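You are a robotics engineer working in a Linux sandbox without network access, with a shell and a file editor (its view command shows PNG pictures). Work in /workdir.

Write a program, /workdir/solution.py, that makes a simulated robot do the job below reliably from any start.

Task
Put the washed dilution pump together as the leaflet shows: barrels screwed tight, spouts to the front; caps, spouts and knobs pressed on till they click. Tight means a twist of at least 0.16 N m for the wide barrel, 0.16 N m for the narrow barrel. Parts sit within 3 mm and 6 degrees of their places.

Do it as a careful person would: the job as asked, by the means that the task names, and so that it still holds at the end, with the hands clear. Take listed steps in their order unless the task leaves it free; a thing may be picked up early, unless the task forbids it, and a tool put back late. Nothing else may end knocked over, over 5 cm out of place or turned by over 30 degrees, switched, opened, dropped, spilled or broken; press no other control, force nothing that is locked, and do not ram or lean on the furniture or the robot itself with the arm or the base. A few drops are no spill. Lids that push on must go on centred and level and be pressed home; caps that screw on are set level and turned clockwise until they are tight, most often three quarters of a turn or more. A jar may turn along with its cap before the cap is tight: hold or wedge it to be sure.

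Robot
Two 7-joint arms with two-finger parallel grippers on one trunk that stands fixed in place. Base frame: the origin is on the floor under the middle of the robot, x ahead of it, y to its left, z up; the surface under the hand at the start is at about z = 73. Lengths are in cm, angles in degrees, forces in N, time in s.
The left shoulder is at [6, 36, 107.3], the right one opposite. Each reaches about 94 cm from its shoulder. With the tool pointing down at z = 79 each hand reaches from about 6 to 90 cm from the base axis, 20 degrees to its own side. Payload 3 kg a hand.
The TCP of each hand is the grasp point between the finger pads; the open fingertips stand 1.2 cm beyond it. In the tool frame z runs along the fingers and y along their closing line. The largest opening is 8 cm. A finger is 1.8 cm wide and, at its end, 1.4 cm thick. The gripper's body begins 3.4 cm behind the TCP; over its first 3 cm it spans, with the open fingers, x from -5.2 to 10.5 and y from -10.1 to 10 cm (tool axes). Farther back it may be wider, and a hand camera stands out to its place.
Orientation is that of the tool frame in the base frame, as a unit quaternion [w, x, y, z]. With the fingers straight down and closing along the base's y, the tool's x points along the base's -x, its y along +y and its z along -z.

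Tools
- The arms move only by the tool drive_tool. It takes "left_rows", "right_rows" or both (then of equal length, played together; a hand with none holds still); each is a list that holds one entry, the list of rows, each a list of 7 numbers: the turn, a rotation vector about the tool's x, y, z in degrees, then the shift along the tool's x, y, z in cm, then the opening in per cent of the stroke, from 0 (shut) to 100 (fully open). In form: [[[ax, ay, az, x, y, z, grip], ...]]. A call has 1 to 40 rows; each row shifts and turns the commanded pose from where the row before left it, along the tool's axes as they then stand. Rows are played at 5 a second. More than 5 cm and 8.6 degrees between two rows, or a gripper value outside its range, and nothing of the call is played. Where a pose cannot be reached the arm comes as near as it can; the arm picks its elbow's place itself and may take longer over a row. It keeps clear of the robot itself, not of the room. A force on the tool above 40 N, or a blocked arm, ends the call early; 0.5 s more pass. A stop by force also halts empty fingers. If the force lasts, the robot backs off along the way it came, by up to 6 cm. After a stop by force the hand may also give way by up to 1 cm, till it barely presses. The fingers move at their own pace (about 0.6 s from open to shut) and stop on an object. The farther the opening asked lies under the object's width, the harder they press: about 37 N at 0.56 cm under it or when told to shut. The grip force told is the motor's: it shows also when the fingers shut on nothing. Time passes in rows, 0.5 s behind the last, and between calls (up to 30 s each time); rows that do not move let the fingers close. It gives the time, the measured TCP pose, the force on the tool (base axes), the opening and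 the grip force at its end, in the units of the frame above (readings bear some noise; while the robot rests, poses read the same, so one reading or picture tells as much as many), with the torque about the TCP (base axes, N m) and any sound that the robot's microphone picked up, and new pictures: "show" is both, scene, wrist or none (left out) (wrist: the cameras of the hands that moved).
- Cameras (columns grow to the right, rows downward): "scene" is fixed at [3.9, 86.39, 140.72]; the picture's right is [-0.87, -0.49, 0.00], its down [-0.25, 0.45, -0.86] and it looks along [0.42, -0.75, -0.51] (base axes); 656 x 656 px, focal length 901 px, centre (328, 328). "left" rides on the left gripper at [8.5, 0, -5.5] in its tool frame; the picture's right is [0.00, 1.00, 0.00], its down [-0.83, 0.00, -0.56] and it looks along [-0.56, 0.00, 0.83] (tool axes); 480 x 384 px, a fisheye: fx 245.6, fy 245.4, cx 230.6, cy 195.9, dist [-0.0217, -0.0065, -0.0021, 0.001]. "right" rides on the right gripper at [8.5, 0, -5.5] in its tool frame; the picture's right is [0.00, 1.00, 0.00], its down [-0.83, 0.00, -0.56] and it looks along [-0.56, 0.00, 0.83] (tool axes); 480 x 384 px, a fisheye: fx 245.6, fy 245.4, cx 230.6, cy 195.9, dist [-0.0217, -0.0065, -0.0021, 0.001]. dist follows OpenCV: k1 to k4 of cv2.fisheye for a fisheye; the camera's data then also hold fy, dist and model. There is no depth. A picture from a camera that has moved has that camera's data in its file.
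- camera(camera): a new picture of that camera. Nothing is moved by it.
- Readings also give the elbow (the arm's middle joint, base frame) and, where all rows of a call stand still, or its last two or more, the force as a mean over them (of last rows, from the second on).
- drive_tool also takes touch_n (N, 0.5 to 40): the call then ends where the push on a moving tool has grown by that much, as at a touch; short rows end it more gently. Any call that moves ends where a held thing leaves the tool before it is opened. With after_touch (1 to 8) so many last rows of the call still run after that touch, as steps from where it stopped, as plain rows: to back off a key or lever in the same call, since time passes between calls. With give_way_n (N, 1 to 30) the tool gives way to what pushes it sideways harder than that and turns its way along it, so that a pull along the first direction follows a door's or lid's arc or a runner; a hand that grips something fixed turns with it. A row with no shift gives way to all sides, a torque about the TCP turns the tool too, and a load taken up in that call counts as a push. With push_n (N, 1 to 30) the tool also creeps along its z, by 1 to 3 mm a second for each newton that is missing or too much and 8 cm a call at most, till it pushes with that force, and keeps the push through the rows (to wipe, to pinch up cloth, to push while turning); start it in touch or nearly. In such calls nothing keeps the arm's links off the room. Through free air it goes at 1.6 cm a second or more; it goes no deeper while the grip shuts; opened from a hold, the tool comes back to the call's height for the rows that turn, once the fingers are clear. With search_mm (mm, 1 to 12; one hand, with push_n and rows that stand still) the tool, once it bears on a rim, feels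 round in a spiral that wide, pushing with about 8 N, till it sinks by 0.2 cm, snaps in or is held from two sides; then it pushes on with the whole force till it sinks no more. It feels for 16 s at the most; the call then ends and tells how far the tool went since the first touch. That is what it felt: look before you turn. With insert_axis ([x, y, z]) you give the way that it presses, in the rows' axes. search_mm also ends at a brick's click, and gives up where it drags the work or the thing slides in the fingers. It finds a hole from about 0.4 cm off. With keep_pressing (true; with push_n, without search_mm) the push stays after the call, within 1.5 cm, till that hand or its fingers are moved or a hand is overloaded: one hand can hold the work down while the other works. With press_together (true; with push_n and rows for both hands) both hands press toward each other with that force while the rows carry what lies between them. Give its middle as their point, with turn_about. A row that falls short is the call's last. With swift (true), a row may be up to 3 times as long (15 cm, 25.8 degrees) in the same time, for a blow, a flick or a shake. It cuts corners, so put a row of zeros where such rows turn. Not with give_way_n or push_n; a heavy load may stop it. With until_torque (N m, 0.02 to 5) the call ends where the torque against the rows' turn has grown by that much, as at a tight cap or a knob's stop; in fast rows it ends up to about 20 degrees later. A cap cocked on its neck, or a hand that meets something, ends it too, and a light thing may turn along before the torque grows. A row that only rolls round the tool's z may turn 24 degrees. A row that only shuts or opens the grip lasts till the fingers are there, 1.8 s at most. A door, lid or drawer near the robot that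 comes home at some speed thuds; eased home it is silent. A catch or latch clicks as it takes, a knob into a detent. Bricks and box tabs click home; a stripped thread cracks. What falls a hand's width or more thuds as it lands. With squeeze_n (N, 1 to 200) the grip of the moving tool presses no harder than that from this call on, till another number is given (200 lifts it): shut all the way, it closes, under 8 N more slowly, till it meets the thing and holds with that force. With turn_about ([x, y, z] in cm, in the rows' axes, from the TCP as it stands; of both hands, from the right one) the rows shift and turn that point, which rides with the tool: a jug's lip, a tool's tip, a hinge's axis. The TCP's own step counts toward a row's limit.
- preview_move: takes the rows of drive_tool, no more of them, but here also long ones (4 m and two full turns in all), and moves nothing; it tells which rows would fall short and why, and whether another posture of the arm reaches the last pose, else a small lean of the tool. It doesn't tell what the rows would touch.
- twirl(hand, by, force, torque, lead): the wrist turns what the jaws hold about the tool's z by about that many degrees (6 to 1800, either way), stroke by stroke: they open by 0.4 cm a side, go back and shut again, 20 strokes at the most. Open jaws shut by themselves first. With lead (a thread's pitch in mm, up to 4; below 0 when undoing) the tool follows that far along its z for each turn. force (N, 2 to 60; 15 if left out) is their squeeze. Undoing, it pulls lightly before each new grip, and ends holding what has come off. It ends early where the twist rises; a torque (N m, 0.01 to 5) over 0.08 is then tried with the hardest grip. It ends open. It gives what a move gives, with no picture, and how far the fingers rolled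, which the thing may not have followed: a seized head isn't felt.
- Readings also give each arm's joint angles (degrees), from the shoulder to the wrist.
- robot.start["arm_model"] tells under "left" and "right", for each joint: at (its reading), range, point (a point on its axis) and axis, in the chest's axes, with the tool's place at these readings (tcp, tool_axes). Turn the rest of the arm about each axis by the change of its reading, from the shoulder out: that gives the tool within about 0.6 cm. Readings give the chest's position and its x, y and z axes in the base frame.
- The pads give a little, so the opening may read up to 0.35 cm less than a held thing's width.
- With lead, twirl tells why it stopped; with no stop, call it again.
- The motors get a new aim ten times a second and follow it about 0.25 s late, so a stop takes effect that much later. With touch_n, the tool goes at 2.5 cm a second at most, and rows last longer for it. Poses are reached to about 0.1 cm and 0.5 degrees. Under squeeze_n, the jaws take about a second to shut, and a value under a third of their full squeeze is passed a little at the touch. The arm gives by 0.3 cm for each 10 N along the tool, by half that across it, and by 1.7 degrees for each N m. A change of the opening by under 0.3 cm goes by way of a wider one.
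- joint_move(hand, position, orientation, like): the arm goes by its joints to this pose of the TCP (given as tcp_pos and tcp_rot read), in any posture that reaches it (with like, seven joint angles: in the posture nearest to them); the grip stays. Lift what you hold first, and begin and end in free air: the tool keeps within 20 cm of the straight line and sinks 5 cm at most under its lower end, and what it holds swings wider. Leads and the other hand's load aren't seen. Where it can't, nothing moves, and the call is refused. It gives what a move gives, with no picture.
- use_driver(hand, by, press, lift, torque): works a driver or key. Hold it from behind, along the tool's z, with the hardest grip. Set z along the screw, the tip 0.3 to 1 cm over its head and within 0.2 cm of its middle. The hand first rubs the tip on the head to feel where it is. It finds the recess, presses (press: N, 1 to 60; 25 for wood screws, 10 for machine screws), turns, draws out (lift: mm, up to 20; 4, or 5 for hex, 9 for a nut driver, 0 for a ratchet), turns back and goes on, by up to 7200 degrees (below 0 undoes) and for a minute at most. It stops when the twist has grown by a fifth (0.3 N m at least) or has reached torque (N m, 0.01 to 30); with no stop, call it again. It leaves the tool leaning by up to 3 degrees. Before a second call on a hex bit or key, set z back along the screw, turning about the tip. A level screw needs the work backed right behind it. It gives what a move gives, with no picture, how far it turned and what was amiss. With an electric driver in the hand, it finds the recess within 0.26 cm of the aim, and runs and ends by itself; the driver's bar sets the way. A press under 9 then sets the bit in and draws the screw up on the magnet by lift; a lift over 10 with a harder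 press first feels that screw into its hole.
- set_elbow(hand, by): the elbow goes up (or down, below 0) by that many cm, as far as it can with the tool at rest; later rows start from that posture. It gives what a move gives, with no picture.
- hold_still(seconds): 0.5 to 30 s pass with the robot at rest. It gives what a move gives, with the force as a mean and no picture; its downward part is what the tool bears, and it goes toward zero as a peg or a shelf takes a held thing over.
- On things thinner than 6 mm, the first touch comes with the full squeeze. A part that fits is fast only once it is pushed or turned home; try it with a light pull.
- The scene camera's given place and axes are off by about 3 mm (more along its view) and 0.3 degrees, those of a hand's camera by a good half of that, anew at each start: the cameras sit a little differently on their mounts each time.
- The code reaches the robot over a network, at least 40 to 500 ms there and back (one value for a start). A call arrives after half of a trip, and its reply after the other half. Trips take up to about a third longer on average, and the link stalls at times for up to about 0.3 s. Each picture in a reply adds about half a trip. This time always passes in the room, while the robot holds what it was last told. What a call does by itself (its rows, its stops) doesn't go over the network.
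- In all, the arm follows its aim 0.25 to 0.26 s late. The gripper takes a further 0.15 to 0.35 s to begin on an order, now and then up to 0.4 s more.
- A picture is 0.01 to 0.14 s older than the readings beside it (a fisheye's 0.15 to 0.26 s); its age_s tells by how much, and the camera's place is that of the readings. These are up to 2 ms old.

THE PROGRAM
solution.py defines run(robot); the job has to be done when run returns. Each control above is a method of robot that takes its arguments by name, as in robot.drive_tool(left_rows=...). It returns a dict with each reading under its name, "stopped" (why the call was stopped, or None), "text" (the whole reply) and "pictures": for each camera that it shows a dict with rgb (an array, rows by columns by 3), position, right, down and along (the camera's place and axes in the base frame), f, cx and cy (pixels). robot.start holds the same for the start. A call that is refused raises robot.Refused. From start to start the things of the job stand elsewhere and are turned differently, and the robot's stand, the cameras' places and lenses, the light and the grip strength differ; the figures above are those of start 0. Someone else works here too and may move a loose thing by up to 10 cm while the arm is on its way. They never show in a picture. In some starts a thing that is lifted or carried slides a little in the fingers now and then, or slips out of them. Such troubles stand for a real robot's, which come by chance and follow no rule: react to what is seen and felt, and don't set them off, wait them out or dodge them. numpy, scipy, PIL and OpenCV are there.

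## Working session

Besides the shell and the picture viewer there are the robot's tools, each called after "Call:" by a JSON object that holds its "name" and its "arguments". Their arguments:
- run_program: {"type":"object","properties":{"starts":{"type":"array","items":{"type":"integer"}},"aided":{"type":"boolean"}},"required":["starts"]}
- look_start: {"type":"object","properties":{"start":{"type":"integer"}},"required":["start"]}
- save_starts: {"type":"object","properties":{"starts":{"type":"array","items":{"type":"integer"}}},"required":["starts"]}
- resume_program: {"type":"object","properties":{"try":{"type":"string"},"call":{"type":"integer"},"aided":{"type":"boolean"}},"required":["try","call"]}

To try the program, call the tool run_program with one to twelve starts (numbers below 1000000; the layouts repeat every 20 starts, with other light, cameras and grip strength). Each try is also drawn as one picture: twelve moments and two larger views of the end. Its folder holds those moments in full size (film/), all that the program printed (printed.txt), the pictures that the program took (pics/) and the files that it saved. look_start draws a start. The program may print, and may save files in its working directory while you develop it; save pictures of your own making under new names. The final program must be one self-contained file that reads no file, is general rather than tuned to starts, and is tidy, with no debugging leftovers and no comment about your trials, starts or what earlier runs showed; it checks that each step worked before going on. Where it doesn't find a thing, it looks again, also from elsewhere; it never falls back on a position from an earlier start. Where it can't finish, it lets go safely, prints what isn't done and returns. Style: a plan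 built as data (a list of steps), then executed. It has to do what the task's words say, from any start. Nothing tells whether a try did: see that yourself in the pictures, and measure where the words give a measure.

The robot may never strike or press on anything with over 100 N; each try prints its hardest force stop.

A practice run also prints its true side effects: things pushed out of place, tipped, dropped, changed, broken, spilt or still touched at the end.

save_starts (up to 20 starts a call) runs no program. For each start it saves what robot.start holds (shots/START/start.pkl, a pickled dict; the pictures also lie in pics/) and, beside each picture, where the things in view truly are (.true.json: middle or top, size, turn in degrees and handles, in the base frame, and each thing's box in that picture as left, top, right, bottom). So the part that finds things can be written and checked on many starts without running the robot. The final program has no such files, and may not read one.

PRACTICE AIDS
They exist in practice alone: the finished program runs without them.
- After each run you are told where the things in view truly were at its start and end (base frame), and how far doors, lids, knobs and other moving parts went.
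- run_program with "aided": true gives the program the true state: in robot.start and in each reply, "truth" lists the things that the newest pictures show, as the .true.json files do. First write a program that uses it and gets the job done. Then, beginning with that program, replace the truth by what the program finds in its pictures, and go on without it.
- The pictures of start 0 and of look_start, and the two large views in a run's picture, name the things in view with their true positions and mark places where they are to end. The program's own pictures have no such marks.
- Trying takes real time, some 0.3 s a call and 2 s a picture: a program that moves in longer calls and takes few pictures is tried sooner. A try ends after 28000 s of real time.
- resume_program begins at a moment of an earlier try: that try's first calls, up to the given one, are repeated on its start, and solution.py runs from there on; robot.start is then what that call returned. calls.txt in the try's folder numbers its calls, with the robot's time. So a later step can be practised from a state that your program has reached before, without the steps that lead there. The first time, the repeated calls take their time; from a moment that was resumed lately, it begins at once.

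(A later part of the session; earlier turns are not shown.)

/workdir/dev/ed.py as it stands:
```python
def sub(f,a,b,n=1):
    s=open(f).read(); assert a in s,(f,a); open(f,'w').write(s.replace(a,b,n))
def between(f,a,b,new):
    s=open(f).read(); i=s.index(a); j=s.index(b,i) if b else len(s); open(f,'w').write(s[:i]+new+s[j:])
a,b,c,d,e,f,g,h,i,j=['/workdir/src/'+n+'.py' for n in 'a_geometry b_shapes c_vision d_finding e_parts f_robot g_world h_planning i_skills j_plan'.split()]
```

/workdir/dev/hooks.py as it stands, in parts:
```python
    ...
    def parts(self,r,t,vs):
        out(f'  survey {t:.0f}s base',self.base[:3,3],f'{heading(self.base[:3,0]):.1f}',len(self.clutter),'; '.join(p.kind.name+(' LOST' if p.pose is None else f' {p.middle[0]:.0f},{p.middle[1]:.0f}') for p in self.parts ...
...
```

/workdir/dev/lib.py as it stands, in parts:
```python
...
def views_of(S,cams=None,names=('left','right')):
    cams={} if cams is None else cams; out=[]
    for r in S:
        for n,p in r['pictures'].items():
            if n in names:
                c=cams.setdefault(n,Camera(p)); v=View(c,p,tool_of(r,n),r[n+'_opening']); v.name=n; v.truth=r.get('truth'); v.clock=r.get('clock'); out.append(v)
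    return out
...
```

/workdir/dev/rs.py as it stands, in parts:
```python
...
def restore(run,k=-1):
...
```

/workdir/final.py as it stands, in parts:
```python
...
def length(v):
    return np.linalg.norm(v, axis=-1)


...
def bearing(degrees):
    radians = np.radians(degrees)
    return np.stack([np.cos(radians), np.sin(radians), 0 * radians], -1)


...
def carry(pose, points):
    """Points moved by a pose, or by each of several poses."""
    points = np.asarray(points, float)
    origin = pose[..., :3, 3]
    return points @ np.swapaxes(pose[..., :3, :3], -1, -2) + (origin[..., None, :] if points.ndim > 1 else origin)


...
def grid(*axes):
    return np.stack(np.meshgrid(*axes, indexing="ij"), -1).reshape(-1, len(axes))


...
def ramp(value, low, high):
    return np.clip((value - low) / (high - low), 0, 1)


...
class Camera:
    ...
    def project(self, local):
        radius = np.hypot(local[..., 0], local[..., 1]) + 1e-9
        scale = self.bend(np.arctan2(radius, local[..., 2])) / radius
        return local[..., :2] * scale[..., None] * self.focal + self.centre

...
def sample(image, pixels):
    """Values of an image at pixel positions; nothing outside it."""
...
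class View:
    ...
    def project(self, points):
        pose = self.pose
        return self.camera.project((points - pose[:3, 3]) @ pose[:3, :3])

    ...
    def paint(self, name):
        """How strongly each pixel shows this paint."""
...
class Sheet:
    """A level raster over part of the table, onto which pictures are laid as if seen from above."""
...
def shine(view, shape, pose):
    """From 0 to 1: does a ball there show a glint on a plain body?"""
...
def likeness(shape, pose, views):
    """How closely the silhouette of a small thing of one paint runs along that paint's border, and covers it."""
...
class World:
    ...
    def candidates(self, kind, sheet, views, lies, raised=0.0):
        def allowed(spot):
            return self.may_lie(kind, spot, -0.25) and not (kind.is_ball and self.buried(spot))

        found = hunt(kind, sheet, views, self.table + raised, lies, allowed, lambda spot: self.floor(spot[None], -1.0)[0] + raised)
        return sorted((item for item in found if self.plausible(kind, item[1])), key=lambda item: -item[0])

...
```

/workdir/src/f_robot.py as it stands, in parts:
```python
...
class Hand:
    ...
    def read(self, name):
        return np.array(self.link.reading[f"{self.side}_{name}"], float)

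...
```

```bash
cd /workdir; cp -r src /tmp/src_bak8; cat ts.py; cat dev/rs.py; cat dev/hooks.py; cat dev/mk.sh; ls shots; ls runs
```

```text
from dev.rs import *
cv2.setNumThreads(1)
tt={}
c0=World.candidates
def cand(self,k,*a,**kw):
    t=time.time(); r=c0(self,k,*a,**kw); tt[k.name]=tt.get(k.name,0)+time.time()-t; return r
World.candidates=cand
for s in map(int,sys.argv[1:]):
    S,vs=survey_views(s); W=World(PLAN); t=time.time(); tt.clear()
    W.survey(vs); save_world(W,f'v/w{s}.pkl'); bad=[]
    for p in W.parts:
        if p.pose is None: bad.append(p.kind.name+' LOST'); continue
        T=min(true_things(s,p.kind),key=lambda t:length(t['centre']-p.middle)); e=p.middle-T['centre']
        if length(e)>(.6 if p.kind.shape is not SPOUT else .9) or (abs(tilt_of(p.pose)-T['tilt'])>12 and not p.kind.is_ball): bad.append(f"{p.kind.name} {np.round(e,1)} tilt {tilt_of(p.pose):.0f}/{T['tilt']}")
    print(s,f'{time.time()-t:.0f}s',{k:round(v) for k,v in tt.items() if v>5},len(W.mats),len(W.clutter),W.leaflet is not None and np.round(W.leaflet[:3,3]),bad,flush=True)
    topmap(W,(20,-60),(108,62),4,f'v/m{s}.png')
# restore a run's state offline
import sys; sys.path.insert(0,'/workdir/dev')
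from sv import *
class Fake:
    Refused=Exception
    def __init__(s,st): s.start=st
def restore(run,k=-1):
    S=load(run); states,records=pickle.load(open(rundir(run)+'/states.pkl','rb')); st=states[k]
    F=Fitter(Fake(S[0]),PLAN); W=F.world
    W.leaflet=st.get('leaflet'); W.base,W.table,W.clutter,W.heights=st['base'],st['table'],st['clutter'],st['heights']; W.mats=[(MAT,m) for m in st['mats']]
    for p,(a,b,c,d) in zip(W.parts,st['parts']): p.pose,p.last_seen,p.fitted,p.dropped=a,b,c,d
    cams=F.link.cameras
    for h,m in st['mounts'].items():
        cams[h]=Camera(S[0]['pictures'][h]); cams[h].correct(m)
    def V(idx): return [views_of([S[i]],cams,(h,))[0] for i,h in idx]
    return F,W,F.planner,S,V,states,records
def topmap(W,low,high,k=20,out='v/a.png',extra=()):
    im=np.zeros((int((high[0]-low[0])*k),int((high[1]-low[1])*k),3),np.uint8)
    def px(p): return (int((high[1]-p[1])*k),int((high[0]-p[0])*k))
    for p in W.clutter[np.argsort(W.clutter[:,2])]:
        c=int(np.clip((p[2]-W.table)*20+50,0,255)); cv2.circle(im,px(p),int(k*.45),(0,c//2,c),-1)
        if k>=20: cv2.putText(im,f'{p[2]-W.table:.0f}',(px(p)[0]-6,px(p)[1]+4),0,.35,(255,255,255))
    for s,P in W.solids()+W.mats+list(extra):
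        for p in carry(P,s.skin): cv2.circle(im,px(p),1,(0,255,0),-1)
    cv2.imwrite(out,im)
SURVEYS={**{s:'014' for s in (1,3,4,6,7,10,11,12)},**{s:'015' for s in (13,15,16,17,18,19)},5:'017',0:'017',2:'016',8:'017',9:'017',14:'017'}
def survey_views(s):
    S=load(f'{SURVEYS[s]}_start{s}'); cams={}
    return S,views_of(S,cams)[2:14]
def true_things(s,k): return [t for t in start_truth(s) if t['name']==NAMES.get(k.name,k.name)]
def save_world(W,f): pickle.dump((W.base,W.table,[m[1] for m in W.mats],W.clutter,W.heights,[p.pose for p in W.parts],W.leaflet),open(f,'wb'))
def load_world(s):
    S=load(f'{SURVEYS[s]}_start{s}'); F=Fitter(Fake(S[0]),PLAN); W=F.world
    W.base,W.table,m,W.clutter,W.heights,poses,W.leaflet=pickle.load(open(f'v/w{s}.pkl','rb')); W.mats=[(MAT,a) for a in m]
    for p,q in zip(W.parts,poses):
        if q is not None: W.put(p,q)
    return F,W,F.planner
def at_shot(F,S,i):
    F.link.reading.update({k:v for k,v in S[i].items() if k!='pictures'})
def true_world(s,upto=0):
    F,W,P=load_world(s)
    for p in W.parts:
        T=true_things(s,p.kind); T=min(T,key=lambda t:length(t['centre']-p.middle))
        if length(T['centre']-p.middle)>1.5 or abs(T['tilt']-tilt_of(p.pose))>12 and not p.kind.is_ball or p.kind.is_ball:
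            R=turn(Z,T['yaw'])@turn(Y,T['tilt'])
            if p.kind is BAR_KIND: R=turn(Z,T['yaw'])
            W.put(p,pose_of(np.array(T['centre'])-R@p.kind.shape.middle,R))
    for step,p in list(zip(PLAN,W.parts))[:upto]: p.pose,p.fitted=W.base@step.home,True
    return F,W,P
def why(P,part,bold=False):
    """counts of tool poses left after each check"""
    rate,cheap=P.rate,P.cheapest; log=[]
    def r(hands,tools,o,pts):
        c=rate(hands,tools,o,pts); f,b=P.hand_room(tools,o,pts) if len(tools) else (np.zeros(0),)*2
        log.append([len(tools),int((f>.12).sum()),int(((f>.12)&(b>.375)).sum())]+[int(np.isfinite(v).sum()) for v in c.values()]); return c
    P.rate=r; H=P.holds(part,bold); P.rate=rate
    print('poses, fingers ok, body ok, left, right:',np.sum(log,0),'holds',[(h.hand.side,round(h.cost,1)) for h in H[:5]])
    return H
# development hooks: logging against the truth
NAMES={'large ball':'large valve ball','small ball':'small valve ball','blue cage':'blue valve cage','orange cage':'orange valve cage','blue cap':'blue barrel cap','orange cap':'orange barrel cap','knob':'red knob'}
import traceback, resource, builtins
def dev_run(robot, stop=None, go=None):
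    spy=Spy(robot); say=spy.say; log=open('log.txt','w',buffering=1); records=[]
    def out(*a,**k):
        if k: return builtins.print(*a,**k)
        s=' '.join(str(x) for x in a); builtins.print(f"[{spy.n} t{spy.last['clock']:.0f}]",s,file=log); say(s)
    globals()['print']=out
    def err(kind,pose):
        r=spy.shots[-1]; mid=carry(pose,kind.shape.middle)
        c=[t for t in r.get('truth') or [] if t['name']==NAMES.get(kind.name,kind.name)]
        if not c: return f'at {mid} tilt {tilt_of(pose):.0f}'
        t=min(c,key=lambda t:length(t['centre']-mid)); return f"at {mid} err {mid-t['centre']} tilt {tilt_of(pose):.0f}/{t['tilt']}"
    def idx(views): return [v.shot for v in views]
    def wrap_(cls,name,after):
        f=getattr(cls,name)
        def g(self,*a,**k):
            t=time.process_time(); r=f(self,*a,**k); after(self,r,time.process_time()-t,*a,**k); return r
        setattr(cls,name,g)
    def views(self,r,t,reply):
        for v in r: v.shot=(len(spy.shots)-1,[h for h in self.cameras if self.cameras[h] is v.camera][0])
    wrap_(Link,'views',views)
    def rec(self,r,t,part,vs,span,guess=None):
        records.append(('recognise',part.kind.name,idx(vs),span,part.last_seen,part.pose))
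        out('  recognise',part.kind.name,span,f'{t:.1f}s',idx(vs),(err(part.kind,part.pose),round(float(r),2)) if r else 'NO')
    wrap_(World,'recognise',rec)
    def parts(self,r,t,vs):
        out(f'  survey {t:.0f}s base',self.base[:3,3],f'{heading(self.base[:3,0]):.1f}',len(self.clutter),'; '.join(p.kind.name+(' LOST' if p.pose is None else f' {p.middle[0]:.0f},{p.middle[1]:.0f}') for p in self.parts if not p.fitted))
    wrap_(World,'survey',parts)
    wrap_(World,'calibrate',lambda self,r,t,vs: out('  calibrate',self.base[:3,3],f'{heading(self.base[:3,0]):.2f}',*[c.mount for c in {id(v.camera):v.camera for v in vs}.values()]))
    fb=World.follow_base
    def follow(self,vs):
        b=self.base; m=match(BASE,b,vs); r=fb(self,vs); records.append(('base',idx(vs),b,self.base))
        if self.base is not b or not r or m<.35: out(f'  base {m:.2f}->{match(BASE,self.base,vs):.2f}',r,self.base[:3,3]-b[:3,3],idx(vs))
        return r
    World.follow_base=follow
    def seated(self,r,t,step,v):
        records.append(('seated',PLAN.index(step),idx([v]),self.base)); P=self.base@step.home
        out('  seated',r,idx([v]),f'{step.kind.proof(P,[v]):.2f}',err(step.kind,P))
    wrap_(World,'seated',seated)
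    me=Fitter.has_slid
    def measure(self,v):
        b=self.hold.inside; r=me(self,v); h=self.hold; k=h.part.kind; records.append(('measure',k.name,idx([v]),b,h.inside))
        out('  SLID' if r else '  in hand 0.0',idx([v]),carry(h.inside,k.shape.middle)-carry(b,k.shape.middle),np.round(turn_vector(h.inside[:3,:3]@b[:3,:3].T),1),f'{match(k.shape,v.tool@h.inside,[v]):.2f}',err(k,v.tool@h.inside)); return r
    Fitter.has_slid=measure
    wrap_(Fitter,'pass_on',lambda self,r,t,step: out('  PASSED to',self.hold.hand.side,f'pitch {180-tilt_of(self.hold.inside):.0f} opening {self.hold.hand.opening}'))
    wrap_(Planner,'choose',lambda self,r,t,part,aims: (t>4 or r[1] is not aims[0]) and out(f'  choose {t:.0f}s','none' if r[0] is None else 'stand' if r[1] is None else 'relay' if r[1].relayed else 'halt' if r[1].toll else 'direct'))
    wrap_(Fitter,'leave',lambda self,r,t: out('  left it'))
    ta=Fitter.take
    def take(self,h,vs):
        out('  take',h.hand.side,f'cost {h.cost:.1f} tilt {180-tilt_of(h.tool):.0f} yaw {h.hand.arm.yaw(h.tool):.0f} pitch {180-tilt_of(h.inside):.0f} w {h.grip.width}',h.tool[:3,3]); return ta(self,h,vs)
    Fitter.take=take
    wrap_(Fitter,'sink',lambda self,r,t,step,tool: out('  sink',r,self.hold.hand.pose[:3,3]-tool[:3,3],f'tilt {180-tilt_of(tool):.0f}','click' if self.link.clicked else ''))
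    wrap_(Planner,'holds',lambda self,r,t,*a: t>3 and out(f'  holds {t:.1f}s',len(r)))
    wrap_(Planner,'pairing',lambda self,r,t,*a: (t>3 or r[0]>12) and out(f'  pairing {t:.1f}s {r[0]:.1f}',r[1] is not None))
    wrap_(Planner,'crossing',lambda self,r,t,*a: t>2 and out(f'  crossing {t:.1f}s'))
    F=[]; init=Fitter.__init__
    def init_(self,*a): init(self,*a); F.append(self)
    Fitter.__init__=init_
    def state():
        f=F[0]; w=f.world
        return dict(leaflet=w.leaflet,base=w.base,table=w.table,mats=[m[1] for m in w.mats],clutter=w.clutter,heights=w.heights,parts=[(p.pose,p.last_seen,p.fitted,p.dropped) for p in w.parts],mounts={h:c.mount for h,c in f.link.cameras.items()},call=spy.n,grips=[h.grip for h in f.hands],shot=len(spy.shots))
    states=[]; co=Fitter.carry_out
    def carry_out(self,step):
        states.append(state()); pickle.dump((states,records),open('states.pkl','wb'))
        if os.path.exists('/workdir/STOP') or stop is not None and PLAN.index(step)>=stop: raise Trouble('stopped for development')
        return co(self,step)
    Fitter.carry_out=carry_out
    at=Fitter.attempt
    def attempt(self,step,part):
        if os.path.exists('/workdir/STOP') or os.path.exists('STOP'): raise SystemError('stopped')
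        spy.save()
        try: return at(self,step,part)
        except Trouble: raise
        except Exception: out('BUG',traceback.format_exc().replace('\n',' | ')[-900:]); raise
    Fitter.attempt=attempt
    try: (go or run)(spy)
    except Exception: out(traceback.format_exc())
    if F and F[0].world.base is not None: states.append(state())
    pickle.dump((states,records),open('states.pkl','wb'))
    spy.camera(camera='scene'); spy.save(); out('cpu',round(time.process_time()),'MB',resource.getrusage(0).ru_maxrss//1000)

def survey_only(spy):
    def stop(self,views): raise Trouble('pictures only')
    World.find_base=stop
    try: Fitter(spy,PLAN).survey()
    except Trouble: pass

def inject(spy, chance, seed=0):
    """makes first takes slip"""
    rng=np.random.default_rng(seed+int(abs(spy.start['left_tcp_pos'][0]*1000+spy.start['right_tcp_pos'][1]*77))); done=set(); cross=Fitter.cross; rise=Fitter.rise; due={}
    def drop(self,hand,path=None):
        hand.grip=100*self.hold.grip.opening/STROKE
        if path is None or len(path)==0: hand.stay(1)
        else: self.link.drive({hand:path},rest=0)
        print(f'  INJECTED {self.hold.part.kind.name} at',hand.pose[:3,3]); hand.open_to(0); self.check(hand,{})
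    def rise_(self,hand,height):
        rise(self,hand,height); h=self.hold
        if h and id(h.part) not in done:
            done.add(id(h.part))
            if rng.random()<chance(h.part.kind):
                if rng.random()<.3: drop(self,hand)
                due[id(h)]=rng.random()
    def cross_(self,hand,target):
        h=self.hold
        if h and h.hand is hand and id(h) in due:
            share=due.pop(id(h)); way,_,_=self.planner.crossing(hand,target,h)
            if hand.off(way[0])>.5: hand.go(way[0],pitch=3.0,rest=0)
            path=np.concatenate([hand.line(a,b,3.0,eased=False) for a,b in zip(way,way[1:])]); k=max(0,int(share*len(path))-3)
            if k: self.link.drive({hand:path[:k]},rest=0)
            drop(self,hand,path[k:k+3])
        return cross(self,hand,target)
    Fitter.cross,Fitter.rise=cross_,rise_
def collect(spy):
    inject(spy,lambda k:1.0); F=Fitter(spy,PLAN); F.prepare(); W=F.world; drops=[]
    order=[4,5,10,11,6,7,12,8,9,2,3,13,14,0,1]
    for k in order:
        step,part=PLAN[k],W.parts[k]
        if os.path.exists('/workdir/STOP'): break
        try:
            if part.last_seen is None: continue
            views=F.locate(part); hold,aim=F.planner.choose(part,[step,None])
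            if hold is None: print('  no hold',part.kind.name); continue
            F.take(hold,views)
            F.insert(step) if aim else F.stand_down()
        except Trouble as t: print(' ',t)
        F.free_hand()
        if not part.dropped: continue
        try:
            expected=part.last_seen; views=[]; n0=len(spy.shots); got=[]
            for d in (28,26,22):
                views=views[-1:]+[F.look(F.hands,expected,d,views,without=[part])]; got.append(views[-1].shot)
            def truth():
                T=[t for r in spy.shots[n0:] for t in r.get('truth') or [] if t['name']==NAMES.get(part.kind.name,part.kind.name)]
                twins=[p.last_seen for p in W.parts if p is not part and p.kind is part.kind and p.last_seen is not None]
                T=[t for t in T if all(length(np.array(t['centre'])-m)>1.5 for m in twins)]
                return T[-1] if T else None
            if truth() is None: spy.camera(camera='scene')
            T=truth(); near=[]
            if T is None: print('  DROP',part.kind.name,'unseen'); part.pose=None
            else:
                c=np.array(T['centre']); print('  DROP',part.kind.name,'went',c-expected,'tilt',T['tilt'],'at',c)
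                R=turn(Z,T['yaw'])@turn(Y,T['tilt']); W.put(part,pose_of(c-R@part.kind.shape.middle,R))
                if length((c-expected)[:2])>3 and c[2]>70:
                    views=[]
                    for d in (22,20): views.append(F.look(F.hands,c,d,views,without=[part])); near.append(views[-1].shot)
                    T=truth()
        except Trouble as t: print(' ',t); continue
        drops.append(dict(k=k,expected=expected,views=got,near=near,truth=T,poses=[p.pose for p in W.parts],base=W.base)); pickle.dump(drops,open('drops.pkl','wb')); spy.save()

def tumble(F,part,tilt):
    P,W,kind=F.planner,F.world,part.kind; views=F.locate(part)
    places,room=W.free_spots(); aw=1.5*(12-room).clip(0)+.15*length(places-part.middle)+.6*np.maximum(42-places[:,0],places[:,0]-72).clip(0)+.5*(np.abs(places[:,1])-28).clip(0)
    spots=distinct([(-aw[k],pose_of(places[k])) for k in np.argsort(aw)[:100]],8)[:2]
    axis=X if kind is SPOUT_KIND else Y
    if kind is SPOUT_KIND: tilt=40
    G=[(kind.resting(turn(Z,yaw)@turn(axis,s*tilt),spot[:3,3]+lift*Z),2*lift) for _,spot in spots for yaw in range(0,360,30) for s in (1,-1) for lift in (.5,2,4,6,9)]
    G=np.array([g for g,_ in G]),np.array([c for _,c in G]),110
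    c,hold=P.pairing(P.holds(part),G)
    if hold is None: print('  no tumble'); return
    F.take(hold,views); F.approach(G,-2); hold.hand.open_to(6); hold.hand.open_to(0); print('  TUMBLED',kind.name); F.check(hold.hand,{})
def tumbling(spy):
    F=Fitter(spy,PLAN); F.prepare(); W=F.world; relay=int(abs(spy.start['left_tcp_pos'][0]*100))%3>0; print('relay first' if relay else 'direct first')
    if relay:
        ways=Step.ways.fget; Step.ways=property(lambda s:[replace(w,toll=-3) if w.relayed and tilt_of(cur[0].pose)>30 else w for w in ways(s)])
    failed=[]; cur=[None]; at=Fitter.attempt
    def attempt(self,step,part): cur[0]=part; return at(self,step,part)
    Fitter.attempt=attempt
    for k,need in ((4,0),(5,0),(6,4),(7,5),(8,6),(9,7),(10,0),(11,0)):
        step=PLAN[k]; part=next(p for p in W.parts if p.kind is step.kind and not p.fitted)
        if need in failed: failed.append(k); continue
        try: tumble(F,part,125 if k in (8,9) else 80)
        except Trouble as t: print(' ',t)
        F.free_hand()
        for p in W.parts:
            if p is not part and p.kind is part.kind: p.misses=[np.eye(4)]*20
        if F.carry_out(step): print(step.kind.name,'IN PLACE')
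        else: print(step.kind.name,'FAILED'); failed.append(k)
        for p in W.parts: p.misses=[]
    F.park_both()
#!/bin/bash
# development version of solution.py; $1 = extra arguments of dev_run
cat > /workdir/solution.py <<EOT
import os; os.environ['OMP_NUM_THREADS']=os.environ['OPENBLAS_NUM_THREADS']='1'
def run(robot):
    G={'__name__':'__main__'}
    exec(open('/workdir/dev/lib.py').read(),G); exec(compile(open('/workdir/dev/hooks.py').read(),'hooks','exec'),G)
    G['cv2'].setNumThreads(1); G['dev_run'](robot,$1)
EOT
rm -f /workdir/STOP
0
1
10
11
12
13
14
15
16
17
18
19
2
3
4
5
6
7
8
9
002_start18
003_start0
004_start0
005_start0
006_start0
007_start0
008_start0
009_start0
010_start0
010_start18
010_start2
010_start8
011_start5
011_start9
012_start5
012_start9
013_start5
014_start1
014_start10
014_start11
014_start12
014_start3
014_start4
014_start6
014_start7
015_start13
015_start15
015_start16
015_start17
015_start18
015_start19
016_start0
016_start2
016_start5
016_start9
017_start0
017_start12
017_start14
017_start5
017_start6
017_start7
017_start8
017_start9
018_start0
018_start1
018_start10
018_start17
018_start4
018_start7
018_start8
018_start9
019_start102
019_start105
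019_start106
019_start109
019_start111
019_start112
019_start114
019_start119
020_start120
020_start126
020_start129
020_start133
021_start205
021_start209
022_start220
022_start221
022_start222
022_start223
022_start224
022_start227
022_start228
022_start230
023_start226
023_start231
023_start232
023_start233
023_start235
023_start236
023_start237
023_start238
```

```bash
cd /workdir; cat src/f_*; sed -n 1,400p src/c_*
```

```text
# ----------------------------------------------------------------------------- arms and hands

STROKE = 8.0


class Trouble(Exception):
    """A step did not go as planned."""


class NoWay(Trouble):
    """A hand can't get to where it should."""


FAULTS = Trouble, ArithmeticError, LookupError, ValueError      # the last three come of pictures that show too little


class Arm:
    """The arm's own geometry, to judge which tool poses it reaches at ease."""
    EASY = np.array([0.0, 25.0, 0.0, 100.0, 0.0, 55.0, 0.0])

    def __init__(self, model, chest):
        self.at = np.array(model["at"], float)
        self.low, self.high = np.array(model["range"], float).T
        self.points, self.axes = carry(chest, model["point"]), np.array(model["axis"]) @ chest[:3, :3].T
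        self.tool = chest @ pose_of(model["tcp"], np.array(model["tool_axes"], float).T)
        self.hand = np.sign(self.axes[0, 2])
        self.mid_yaw = self.yaw(self.tool, 0) + self.hand * (self.at[6] - (self.low[6] + self.high[6]) / 2)

    def yaw(self, tools, middle=None):
        """The tool's turn about its own axis, counted from the arm's direction and within the wrist's range."""
        middle = self.mid_yaw if middle is None else middle
        upright = swing(tools[..., :3, 2], -Z) @ tools[..., :3, :3]
        return middle + wrap(heading(-upright[..., 0]) - heading(tools[..., :3, 3] - self.points[0]) - middle)

    def tool_at(self, positions, pointing, yaws):
        return pose_of(positions, swing(-Z, pointing) @ turn(Z, yaws + heading(positions - self.points[0])) @ DOWN)

    def forward(self, joints):
        moved, points, axes = np.eye(4) + np.zeros((len(joints), 4, 4)), [], []
        for point, axis, change in zip(self.points, self.axes, (joints - self.at).T):
            points.append(carry(moved, point))
            axes.append(moved[:, :3, :3] @ axis)
            rot = turn(axis, change)
            moved = moved @ pose_of(point - rot @ point, rot)
        return moved @ self.tool, np.stack(points, 1), np.stack(axes, 1)

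    def spheres(self, joints):
        """Middles of spheres that hold the arm, with the forearm's bow to one side, and, the last three, the hand."""
        tools, points, axes = self.forward(joints)
        forearm = np.linspace(points[:, 3], points[:, 4], 7, axis=1)
        bow = forearm[:, 4:] + self.hand * np.array([[3.5], [6.0], [7.0]]) * axes[:, 5:6]
        hand = carry(tools, [(0, 0, -27), (0, 0, -19), (0, 5, -7), (0, -5, -7), (5.5, 0, -7)])
        return np.concatenate([(points[:, 1:2] + points[:, 3:4]) / 2, forearm, bow, hand], 1)

    def posture(self, tools):
        """For each tool pose: how strained the arm is there (over 50: out of reach), and its joint angles."""
        joints = np.tile(self.EASY, (len(tools), 1))
        joints[:, 0] = self.hand * heading(tools[:, :3, 3] - self.points[0])
        joints[:, 6] = (self.low[6] + self.high[6]) / 2 - self.hand * (self.yaw(tools) - self.mid_yaw)
        for settling in np.linspace(1, -0.5, 24).clip(0):
            reached, points, axes = self.forward(joints)
            miss = np.hstack([tools[:, :3, 3] - reached[:, :3, 3],
                              0.4 * turn_vector(tools[:, :3, :3] @ np.swapaxes(reached[:, :3, :3], 1, 2))])
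            slope = np.concatenate([np.radians(np.cross(axes, reached[:, None, :3, 3] - points)), 0.4 * axes], 2)
            wish = 0.4 * (joints.clip(self.low + 20, self.high - 20) - joints)
            wish[:, 2] -= 0.15 * settling * joints[:, 2]
            left = miss - np.einsum("nj,njk->nk", settling * wish, slope)
            pull = np.linalg.solve(np.swapaxes(slope, 1, 2) @ slope + 0.002 * np.eye(6), left[..., None])
            step = settling * wish + (slope @ pull)[..., 0]
            step *= 25 / np.abs(step).max(1, keepdims=True).clip(25)
            joints = (joints + step).clip(self.low + 3, self.high - 3)
        cramped = ramp(np.minimum(joints - self.low, self.high - joints), 25, 3) ** 2
        crooked = ramp(np.abs(joints[:, 2]), 25, 90) + ramp(np.abs(joints[:, 4]), 45, 120) + ramp(joints[:, 5], 15, -10)
        stretched = ramp(joints[:, 3], 55, 30) ** 2
        return 100 * ramp(length(miss), 0.05, 0.3) + 4 * cramped.sum(1) + 2 * crooked + 5 * stretched, joints


class Link:
    """The robot's calls, with the newest readings and the cameras."""

    def __init__(self, robot):
        self.robot, self.reading, self.cameras = robot, dict(robot.start), {}
        self.clicked = False
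        chest = pose_of(self.reading["chest position"], np.array(self.reading["chest axes"], float).T)
        self.hands = [Hand(self, side, Arm(self.reading["arm_model"][side], chest)) for side in ("left", "right")]

    def call(self, control, **arguments):
        try:
            reply = getattr(self.robot, control)(**arguments)
        except self.robot.Refused as refusal:
            raise Trouble(f"{control} was refused: {refusal}") from refusal
        self.reading.update({key: value for key, value in reply.items() if value is not None})
        for sound in re.findall(r"snap|pop", "".join(re.findall(r"heard:.*", reply["text"]))):
            self.clicked = sound == "snap"
        return reply

    def views(self, reply):
        pictures = reply.get("pictures") or {}
        return [View(self.cameras.setdefault(hand.side, Camera(pictures[hand.side])), pictures[hand.side], hand.pose, hand.opening)
                for hand in self.hands if hand.side in pictures]

    def drive(self, paths, rest=2, **options):
        """Moves hands along paths of tool poses, together, and lets them come to rest."""
        count = max(len(path) for path in paths.values()) + rest
        rows = {hand: hand.rows(path, count) for hand, path in paths.items()}
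        calls = -(-count // 40)
        for call, chunk in enumerate(np.array_split(np.arange(count), calls), 1):
            given = {key: value for key, value in options.items() if key != "show" or call == calls}
            reply = self.call("drive_tool", **{f"{hand.side}_rows": [rows[hand][chunk].tolist()] for hand in rows}, **given)
            if reply.get("stopped"):
                break
        return reply


class Hand:
    def __init__(self, link, side, arm):
        self.link, self.side, self.arm = link, side, arm
        self.grip = 100.0

    def read(self, name):
        return np.array(self.link.reading[f"{self.side}_{name}"], float)

    @property
    def pose(self):
        return pose_of(self.read("tcp_pos"), Rotation.from_quat(np.roll(self.read("tcp_rot"), -1)).as_matrix())

    @property
    def opening(self):
        return float(self.read("opening"))

    @property
    def joints(self):
        return self.read("joint angles")

    def rows(self, path, count=0):
        poses = np.concatenate([self.pose[None], path, np.repeat(path[-1:], max(0, count - len(path)), 0)])
        steps = inverse(poses[:-1]) @ poses[1:]
        return np.column_stack([turn_vector(steps[:, :3, :3]), steps[:, :3, 3], np.full(len(steps), self.grip)])

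    def line(self, start, end, pitch=4.5, degrees=8.2, eased=True):
        """Tool poses from start to end, turning the way that the wrist's range allows."""
        ends = np.stack([start, end])
        yaws = self.arm.yaw(ends)
        angle = length(turn_vector(start[:3, :3].T @ end[:3, :3]))
        if angle < 15:
            yaws[1] = yaws[0] + wrap(yaws[1] - yaws[0])
        least = max(1, int(length(end[:3, 3] - start[:3, 3]) / pitch), int(angle / degrees))
        for count in itertools.count(least):
            share = np.linspace(0, 1, count + 1)
            if eased:
                share = share - 0.7 * np.sin(2 * np.pi * share) / (2 * np.pi) * min(1.0, 8 / count)
            poses = self.arm.tool_at(*[np.multiply.outer(1 - share, a) + np.multiply.outer(share, b)
                                       for a, b in (ends[:, :3, 3], ends[:, :3, 2], yaws)])
            steps = inverse(poses[:-1]) @ poses[1:]
            if length(steps[:, :3, 3]).max() <= pitch and length(turn_vector(steps[:, :3, :3])).max() <= degrees:
                return poses[1:]

    def path(self, corners, pitch=4.5):
        """Poses along straight lines through the corners, with a short rest at each."""
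        lines = [self.line(a, b, pitch, eased=pitch > 1) for a, b in zip([self.pose, *corners], corners)]
        return np.concatenate([np.concatenate([line, line[-1:]]) for line in lines])[:-1]

    def go(self, *corners, pitch=4.5, **options):
        return self.link.drive({self: self.path(corners, pitch)}, **options)

    def shift(self, by, **options):
        return self.go(shifted(self.pose, by), **options)

    def stay(self, rows=1, **options):
        return self.link.drive({self: self.pose[None]}, rest=rows - 1, **options)

    def open_to(self, width, rows=1):
        self.grip = float(np.clip(100 * width / STROKE, 0, 100))
        if self.stay(rows).get("stopped"):
            self.stay(rows)

    def swing_to(self, target, joints):
        x, y, z, w = Rotation.from_matrix(target[:3, :3]).as_quat().tolist()
        return self.link.call("joint_move", hand=self.side, position=target[:3, 3].tolist(), orientation=[w, x, y, z],
                              like=joints.tolist())

    def feel(self, target, pitch=0.5, touch=4.0, **options):
        """Goes slowly to the target, or till it touches something."""
        return self.go(target, pitch=pitch, touch_n=touch, **options)

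    def push_down(self, force, rows=6, **options):
        return self.stay(rows, push_n=force, insert_axis=(-self.pose[2, :3]).tolist(), **options)

    def off(self, target):
        return length(target[:3, 3] - self.pose[:3, 3])

    def settle(self, target, within=0.12, tries=2):
        """Trims the tool's place, by its readings, till it is at the target."""
        for _ in range(tries):
            if self.off(target) < within or self.feel(target, 0.25).get("stopped"):
                break

# ----------------------------------------------------------------------------- pictures

class Camera:
    """A hand camera's fisheye lens, and the correction of its mount that calibration finds."""

    def __init__(self, picture):
        self.focal = np.array([picture["f"], picture["fy"]], float)
        self.centre = np.array([picture["cx"], picture["cy"]], float)
        self.dist = picture["dist"]
        self.size = np.array(picture["rgb"].shape[1::-1])
        self.mount, self.correction = np.zeros(6), np.eye(4)

    def correct(self, mount):
        self.mount, self.correction = np.array(mount), pose_of(mount[:3], turn(mount[3:]))

    def bend(self, angle):
        k, square = self.dist, angle * angle
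        return angle * (1 + square * (k[0] + square * (k[1] + square * (k[2] + square * k[3]))))

    def project(self, local):
        radius = np.hypot(local[..., 0], local[..., 1]) + 1e-9
        scale = self.bend(np.arctan2(radius, local[..., 2])) / radius
        return local[..., :2] * scale[..., None] * self.focal + self.centre

    def unproject(self, pixels):
        flat = (pixels - self.centre) / self.focal
        angles = np.linspace(0, 1.5, 300)
        angle = np.interp(np.linalg.norm(flat, axis=-1), self.bend(angles), angles)[..., None]
        return np.concatenate([unit(flat) * np.sin(angle), np.cos(angle)], -1)


def sample(image, pixels):
    """Values of an image at pixel positions; nothing outside it."""
    flat = np.asarray(pixels, np.float32).reshape(-1, 2)
    padded = np.zeros((-(-max(len(flat), 1) // 1000) * 1000, 2), np.float32)
    padded[:len(flat)] = flat
    values = cv2.remap(image, padded.reshape(-1, 1000, 2), None, cv2.INTER_LINEAR)
    return values.reshape(len(padded), -1)[:len(flat)].reshape(pixels.shape[:-1] + image.shape[2:])


def blur(image, sigma):
    return cv2.GaussianBlur(image, (0, 0), sigma)


def gradients(image):
    return cv2.Scharr(image, -1, 1, 0) / 32, cv2.Scharr(image, -1, 0, 1) / 32


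class View:
    """One picture, with the maps that are drawn from it."""
    LENS_ANGLE = 1.02

    def __init__(self, camera, picture, tool, opening):
        self.camera, self.tool, self.opening = camera, tool, opening
        self.pixels = np.asarray(picture["rgb"], np.uint8)
        axes = np.array([picture["right"], picture["down"], picture["along"]], float).T
        self.told = pose_of(picture["position"], Rotation.from_matrix(axes).as_matrix())

    @property
    def pose(self):
        return self.told @ self.camera.correction

    @property
    def eye(self):
        return self.pose[:3, 3]

    def project(self, points):
        pose = self.pose
        return self.camera.project((points - pose[:3, 3]) @ pose[:3, :3])

    @property
    @functools.lru_cache(maxsize=14)
    def rgb(self):
        return blur(self.pixels.astype(np.float32), 0.6)

    def depth(self):
        """How far each square of four pixels sees before the robot's own hand is in the way."""
        width, height = self.camera.size
        local = self.camera.unproject(grid(np.arange(0.5, height, 2), np.arange(0.5, width, 2))[:, ::-1])
        to_tool = inverse(self.tool) @ self.pose
        far = gripper_shape(round(self.opening, 1)).meet(to_tool[:3, 3], local @ to_tool[:3, :3].T)
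        far = np.where(local[:, 2] > np.cos(self.LENS_ANGLE), np.minimum(far, 1e3), 0).astype(np.float32)
        return ndimage.minimum_filter(far.reshape(-1, (width + 1) // 2), 3, mode="constant")

    def depth_at(self, pixels):
        column, row = np.moveaxis(np.clip(np.rint(pixels), 0, self.camera.size - 1).astype(int) // 2, -1, 0)
        return self.depth[row, column]

    def sees(self, points, pixels=None):
        return length(points - self.eye) < self.depth_at(self.project(points) if pixels is None else pixels)

    def paint(self, name):
        """How strongly each pixel shows this paint."""
        r, g, b = np.moveaxis(self.rgb, -1, 0)
        total = r + g + b + 20
        if name == "blue":
            return ramp((b - r) / total, 0.0, 0.2)
        if name == "orange":
            return ramp((r - b) / total, 0.14, 0.34) * ramp((g - b) / total, 0.04, 0.11)
        if name == "red":
            return ramp((r - g) / total, 0.1, 0.3) * ramp((g - b) / total, 0.15, 0.08)
        return np.log(total) * (1.0 if name == "white" else -1.0)

    def contrast(self):
        """Doubled-angle direction and power of the change of colour at each pixel."""
        gx, gy = np.array(gradients(self.rgb)) / (blur(self.rgb.mean(2), 2) + 15)[..., None]
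        xx, yy, xy = (gx * gx).mean(2), (gy * gy).mean(2), (gx * gy).mean(2)
        return np.dstack([xx - yy, 2 * xy, xx + yy])

    @functools.lru_cache(maxsize=14)
    def edges(self):
        """Doubled-angle direction and strength, from 0 to 1, of the edge at each pixel."""
        contrast = self.contrast()
        return contrast / (contrast[..., 2:] + 0.035 ** 2)

    def thin_edges(self, paint):
        """Edges one pixel wide: their doubled-angle direction, and their direction up the paint's slope."""
        contrast = self.contrast()
        power, step = contrast[..., 2], bearing(heading(contrast) / 2)[..., :2]
        here = np.dstack(np.indices(power.shape)[::-1])
        crest = (power >= sample(power, here + step)) & (power > sample(power, here - step))
        edges = contrast * (crest / (power + 0.025 ** 2) / np.abs(step).max(2))[..., None]
        slope = np.dstack(gradients(blur(self.paint(paint), 1.0)))
        return np.dstack([edges[..., :2], slope * (edges[..., 2] / np.hypot(length(slope), 0.015))[..., None]])

    @functools.lru_cache(maxsize=40)
    def edge_field(self, name, sigma):
        """Edge directions: signed ones up a paint's slope or, with no paint, doubled angles of any edge."""
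        if not name:
            return blur(self.edges()[..., :2], sigma)
        gx, gy = gradients(blur(self.paint(name), 1.0))
        return blur(np.dstack([gx, gy]) * (self.edges()[..., 2] / np.sqrt(gx * gx + gy * gy + 0.025 ** 2))[..., None], sigma)

    def trace(self, shape, pose, coarse=1.0):
        """The shape's outline in this picture: points, pixels, unit normals, pixels per cm across, paints."""
        points, across, paints = shape.outline(carry(inverse(pose), self.eye), coarse)
        points, across = carry(pose, points), across @ pose[:3, :3].T
        along = unit(np.cross(points - self.eye, across))
        pixels, beside, ahead = self.project(np.stack([points, points + 0.01 * across, points + 0.01 * along]))
        normals = unit(ahead - pixels)[:, ::-1] * (1, -1)
        scale = np.sum((beside - pixels) * normals, 1) / 0.01
        return points, pixels, normals * np.sign(scale)[:, None], across * np.abs(scale)[:, None], paints

    def agreement(self, pixels, normals, paints, sigma):
        """For each outline pixel, from -1 to 1: is there such an edge in the picture?"""
        result = np.zeros(pixels.shape[:-1], np.float32)
        for name in set(paints):
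            mine = paints == name
            nx, ny = normals[mine].T
            wanted = (nx, ny) if name else (nx * nx - ny * ny, 2 * nx * ny)
            found = sample(self.edge_field(name, sigma), pixels[..., mine, :])
            result[..., mine] = found[..., 0] * wanted[0] + found[..., 1] * wanted[1]
        return result

    def nearest_edges(self, pixels, normals, paints, window):
        """Offset along each normal to the best edge within about the window, and that edge's weight."""
        offsets = np.arange(-np.ceil(window) - 2, np.ceil(window) + 2.1, 0.5)
        line = pixels[:, None] + normals[:, None] * offsets[:, None]
        colour = sample(self.rgb, line)
        level = colour.mean((1, 2))[:, None] + 30
        strength = np.linalg.norm(np.gradient(colour, axis=1), axis=2) * 2 / level
        for name in set(paints) - {""}:
            mine = paints == name
            slope = np.gradient(sample(self.paint(name), line[mine]), axis=1) * 2
            strength[mine] *= ramp(ndimage.maximum_filter1d(slope, 3, axis=1), 0.0, 0.08)
        left, middle, right = strength[:, :-2], strength[:, 1:-1], strength[:, 2:]
        liking = np.sqrt(middle) * np.exp(-0.5 * (offsets[1:-1] / window) ** 2)
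        best = np.where((middle >= left) & (middle > right), liking, 0).argmax(1)
        left, middle, right = (a[np.arange(len(best)), best] for a in (left, middle, right))
        fine = np.clip(0.5 * (right - left) / np.maximum(2 * middle - left - right, 1e-6), -0.5, 0.5)
        return offsets[1:-1][best] + 0.5 * fine, middle ** 2 / (middle ** 2 + 0.08 ** 2)


# ----------------------------------------------------------------------------- fitting shapes to pictures

FREE = (2.0, 2.0, 2.0, 20.0, 20.0, 20.0)
LEVEL = (2.0, 2.0, 2.0, 0.01, 0.01, 20.0)
MOUNT_DOUBT = np.array([0.17, 0.17, 0.17, 0.17, 0.17, 0.17])


def fit(shape, pose, views, doubt=FREE, axes=np.eye(3), windows=(5, 4, 3, 2, 1.5, 1.5), calibrate=False, pivot=None):
    """Moves a pose onto the pictures' edges. doubt: its spread in cm and degrees along and about the axes."""
    cameras = list({id(v.camera): v.camera for v in views}.values()) if calibrate else []
    stiffness = 1 / np.concatenate([doubt] + [MOUNT_DOUBT] * len(cameras)) ** 2
    moved = np.concatenate([np.zeros(6)] + [c.mount for c in cameras])
    for window in windows:
        middle = carry(pose, shape.middle) if pivot is None else pivot
        normal, pull = np.diag(stiffness), -stiffness * moved
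        for view in views:
            traced = view.trace(shape, pose)
            points, pixels, normals, slope, paints = (a[view.sees(traced[0], traced[1])] for a in traced)
            if len(points) < 5:
                continue
            offset, weight = view.nearest_edges(pixels, normals, paints, window)
            weight *= 0.5 / (1 + (offset / (0.45 * window)) ** 2) ** 2
            rows = np.zeros((len(points), len(moved)))
            rows[:, :6] = np.hstack([slope @ axes, np.radians(np.cross(points - middle, slope) @ axes)])
            if calibrate:
                k, own = 6 + 6 * cameras.index(view.camera), view.pose[:3, :3]
                rows[:, k:k + 6] = -np.hstack([slope @ own, np.radians(np.cross(points - view.eye, slope) @ own)])
            normal, pull = normal + rows.T @ (rows * weight[:, None]), pull + rows.T @ (weight * offset)
        step = np.linalg.solve(normal, pull)
        moved += step
        pose = shifted(turned(pose, turn(axes @ step[3:6], 1), middle), axes @ step[:3])
        for k, camera in enumerate(cameras):
            camera.correct(moved[6 + 6 * k:12 + 6 * k])
    return pose


def match(shape, pose, views, plain=0.6):
    """How well the pictures bear a pose out: near 0 for nothing, 0.5 and more for a clear thing."""
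    total = count = 0.0
    for view in views:
        points, pixels, normals, _, paints = view.trace(shape, pose)
        seen = view.sees(points, pixels)
        if seen.any():
            weight = np.where(paints[seen] == "", plain, 1.0) / len(points)
            total += view.agreement(pixels[seen], normals[seen], paints[seen], 0.7) @ weight
            count += weight.sum()
    return total / max(count, plain / 2)
```

```bash
cd /workdir; cat > /tmp/e1.py <<'EOF'
exec(open('/workdir/dev/ed.py').read())
between(d,'def shine(','def likeness(','''def shine(view, shape, pose):
    """From 0 to 1: does a ball there show a glint, a spot that is brighter than all round it?"""
    middle = carry(pose, shape.middle)
    radius = view.camera.focal[0] * shape.height / 2 / length(middle - view.eye)
    disc = grid(*[np.linspace(-0.7, 0.7, 15)] * 2)
    disc = view.project(middle) + radius * disc[length(disc) < 0.71]
    ring = bearing(np.arange(0, 360, 22.5))[:, :2] * max(0.42 * radius, 2.2)
    light = view.paint("white")
    return ramp((sample(light, disc) - np.percentile(sample(light, disc[:, None] + ring), 85, axis=1)).max(), 0.05, 0.3)


''')
EOF
cat > tb3.py <<'EOF'
from dev.rs import *
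cv2.setNumThreads(1)
import __main__
for run in sys.argv[1:]:
    F,W,P,S,V,states,records=restore(run,0)
    vs=views_of(S,F.link.cameras)[2:14]
    T=[t for r in S[:9] for t in r.get('truth') or [] if 'valve ball' in t['name']]
    for p in W.parts[:2]: p.pose=None
    out=[]
    for kind,nm in ((LARGE_BALL,'large'),(SMALL_BALL,'small')):
        c=W.candidates(kind,Sheet(*WORK_AREA),vs,[0*Z])
        def tag(pose):
            m=carry(pose,kind.shape.middle)
            return ''.join({t['name'][0].upper() for t in T if length(t['centre']-m)<.9}) or '-'
        out.append(nm+' '+' '.join(f'{tag(p)}{s:.2f}' for s,p in c[:5]))
    print(run,' | '.join(out),flush=True)
EOF
R="022_start220 022_start221 022_start222 022_start223 022_start224 022_start227 022_start228 022_start230 023_start226 023_start231 023_start232 023_start233 023_start235 023_start236 023_start237 023_start238"
export OMP_NUM_THREADS=1; time python tb3.py $R; python /tmp/e1.py; echo; python tb3.py $R
```

```text
022_start220 large L0.94 -0.00 --0.01 --0.02 --0.02 | small L0.67 S0.31 -0.05 --0.03 --0.08
022_start221 large L0.96 --0.03 --0.04 --0.04 --0.04 | small L0.76 S0.38 -0.02 --0.03 --0.07
022_start222 large L0.65 S0.46 --0.00 --0.03 --0.05 | small S0.64 L0.49 -0.01 --0.06 --0.06
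022_start223 large L0.80 S0.39 -0.03 -0.00 --0.00 | small S0.72 L0.69 -0.44 --0.05 --0.06
022_start224 large L0.92 --0.00 --0.03 --0.05 --0.06 | small L0.76 S0.39 -0.07 --0.00 --0.05
022_start227 large L0.82 --0.05 --0.05 --0.06 --0.07 | small L0.66 S0.55 --0.02 --0.06 --0.07
022_start228 large L0.63 S0.47 -0.03 --0.03 --0.04 | small L0.66 S0.52 -0.01 -0.01 --0.05
022_start230 large L0.90 S0.34 --0.04 --0.04 --0.04 | small S0.69 L0.58 --0.02 --0.06 --0.07
023_start226 large L0.46 --0.04 --0.04 --0.04 --0.04 | small S0.48 L0.35 -0.25 --0.05 --0.06
023_start231 large L0.60 S0.45 -0.02 --0.02 --0.03 | small L0.42 S0.39 -0.02 --0.05 --0.06
023_start232 large L0.89 --0.04 --0.05 --0.06 --0.06 | small L0.74 S0.53 -0.01 --0.06 --0.07
023_start233 large L0.77 S0.44 -0.01 --0.03 --0.04 | small L0.75 S0.53 --0.02 --0.03 --0.06
023_start235 large L0.71 S0.39 -0.05 -0.02 -0.01 | small L0.63 S0.59 -0.01 --0.02 --0.06
023_start236 large L0.83 --0.03 --0.04 --0.04 --0.05 | small L0.53 S0.30 --0.05 --0.08 --0.08
023_start237 large L0.67 S0.32 --0.03 --0.03 --0.05 | small L0.52 S0.50 --0.03 --0.07 --0.08
023_start238 large L0.94 -0.01 --0.00 --0.02 --0.04 | small L0.75 S0.53 --0.01 --0.06 --0.06

022_start220 large L0.94 -0.00 --0.01 --0.02 --0.02 | small L0.75 S0.38 -0.05 --0.03 --0.08
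022_start221 large L0.96 --0.03 --0.04 --0.04 --0.04 | small L0.76 S0.51 -0.02 --0.03 --0.07
022_start222 large L0.65 S0.46 --0.00 --0.03 --0.05 | small S0.64 L0.49 -0.01 --0.06 --0.06
022_start223 large L0.80 S0.39 -0.03 -0.00 --0.00 | small S0.72 L0.69 -0.08 --0.05 --0.06
022_start224 large L0.92 --0.00 --0.03 --0.05 --0.06 | small L0.76 S0.52 -0.14 --0.00 --0.05
022_start227 large L0.82 --0.05 --0.05 --0.06 --0.07 | small L0.66 S0.55 --0.02 --0.06 --0.07
022_start228 large L0.63 S0.38 -0.03 --0.03 --0.04 | small L0.70 S0.52 -0.01 -0.01 --0.05
022_start230 large L0.90 S0.34 --0.04 --0.04 --0.04 | small S0.72 L0.69 --0.02 --0.06 --0.07
023_start226 large L0.41 --0.04 --0.04 --0.04 --0.04 | small L0.55 S0.48 -0.00 --0.05 --0.05
023_start231 large L0.60 S0.45 -0.02 --0.02 --0.03 | small L0.50 S0.49 -0.02 --0.05 --0.06
023_start232 large L0.89 --0.04 --0.05 --0.06 --0.06 | small L0.74 S0.59 -0.01 --0.06 --0.07
023_start233 large L0.77 S0.44 -0.01 --0.03 --0.04 | small L0.76 S0.53 --0.02 --0.03 --0.06
023_start235 large L0.71 S0.39 -0.05 -0.02 -0.01 | small L0.65 S0.59 -0.01 --0.02 --0.06
023_start236 large L0.79 --0.03 --0.04 --0.04 --0.05 | small L0.66 S0.52 --0.05 --0.08 --0.08
023_start237 large L0.75 S0.32 --0.03 --0.03 --0.05 | small S0.72 L0.70 --0.03 --0.07 --0.08
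023_start238 large L0.94 -0.01 --0.00 --0.02 --0.04 | small L0.75 S0.53 --0.01 --0.06 --0.06
real	0m48.387s
user	0m47.336s
sys	0m0.955s
```

```bash
cd /workdir; export OMP_NUM_THREADS=1; cat tb.py; python tb2.py 2>&1 | cut -c1-900; python tb.py 022_start220 022_start221 022_start222 022_start223 023_start237 023_start231 023_start232 023_start233 2>&1 | tail -20
```

```text
from dev.rs import *
ims=[]
for run in sys.argv[1:]:
    F,W,P,S,V,states,records=restore(run)
    for r in records:
        if r[0]=='seated' and r[1]<2:
            v=V(r[2])[0]; st=PLAN[r[1]]; pose=r[3]@st.home; t=[t for t in S[r[2][0][0]]['truth'] if t['name']==NAMES[st.kind.name]]
            im=draw(v,[(st.kind.shape,pose)],size=200,half=34,dots=False)
            cv2.putText(im,f"{run[9:]} {length(t[0]['centre']-carry(pose,st.kind.shape.middle)) if t else -1:.1f} p{st.kind.proof(pose,[v]):.2f} m{match(st.kind.shape,pose,[v]):.2f}",(2,12),0,.42,(0,0,255)); ims.append(im)
ims+=[0*ims[0]]*(-len(ims)%6)
cv2.imwrite('v/a.png',np.vstack([np.hstack(ims[k:k+6]) for k in range(0,len(ims),6)]))
('free', 'large ball', False) 1 median 0.16 102:m0.36,0.15/0.18R9
('free', 'large ball', True) 40 median 0.57 236:m0.88,0.40/0.40R12 1:m0.64,0.41/0.44R12 235:m0.67,0.44/0.42R11 233:m0.76,0.50/0.41R12 220:m0.85,0.43/0.50R12 238:m0.79,0.47/0.51R12 119:m0.88,0.41/0.57R12 111:m0.73,0.53/0.50R12 230:m0.78,0.46/0.57R12 226:m0.80,0.53/0.51R12 5:m0.88,0.54/0.51R12 221:m0.66,0.53/0.52R12
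('free', 'small ball', False) 20 median -0.03 231:m0.42,0.06/0.03R10 231:m0.44,-0.01/0.07R7 231:m0.33,0.00/-0.00R8 231:m0.57,0.05/-0.01/-0.04R7 231:m0.78,0.01/-0.03R7 231:m0.56,-0.02/-0.00R7 8:m0.78,-0.05/0.02R8 231:m0.48,-0.06/0.02R7 231:m0.54,-0.02/-0.02R8 8:m0.71,-0.02/-0.04R8 231:m0.68,-0.02/-0.04R8 231:m0.54,-0.01/-0.06R8
('free', 'small ball', True) 43 median 0.49 1:m0.83,0.26/0.40R8 236:m0.81,0.31/0.38R8 102:m0.76,0.39/0.31R8 5:m0.67,0.43/0.29R8 8:m0.49,0.34/0.40R7 106:m0.69,0.38/0.36R8 233:m0.88,0.24/0.51R8 4:m0.44,0.27/0.47R8 235:m0.84,0.43/0.34R8 228:m0.74,0.46/0.37R8 9:m0.36,0.47/0.39R8 221:m0.67,0.36/0.51R8
('hole', 'large ball', False) 1 median -0.0 237:m0.74,-0.00R11
('hole', 'large ball', True) 31 median 0.73 236:m0.74,0.58R11 8:m0.61,0.62R11 9:m0.72,0.64R11 226:m0.65,0.67R11 230:m0.74,0.68R11 235:m0.47,0.68R11 7:m0.40,0.68R11 238:m0.71,0.69R11 224:m0.62,0.70R11 227:m0.31,0.71R11 9:m0.70,0.71R11 4:m0.80,0.72R11
('hole', 'small ball', True) 31 median 0.26 236:m0.76,-0.23R4 222:m0.65,-0.17R4 17:m0.79,-0.10R4 235:m0.85,-0.05R4 8:m0.81,0.04R4 221:m0.73,0.06R5 230:m0.85,0.08R4 238:m0.86,0.09R4 237:m0.81,0.13R4 227:m0.65,0.14R5 7:m0.81,0.15R5 226:m0.79,0.16R5
```

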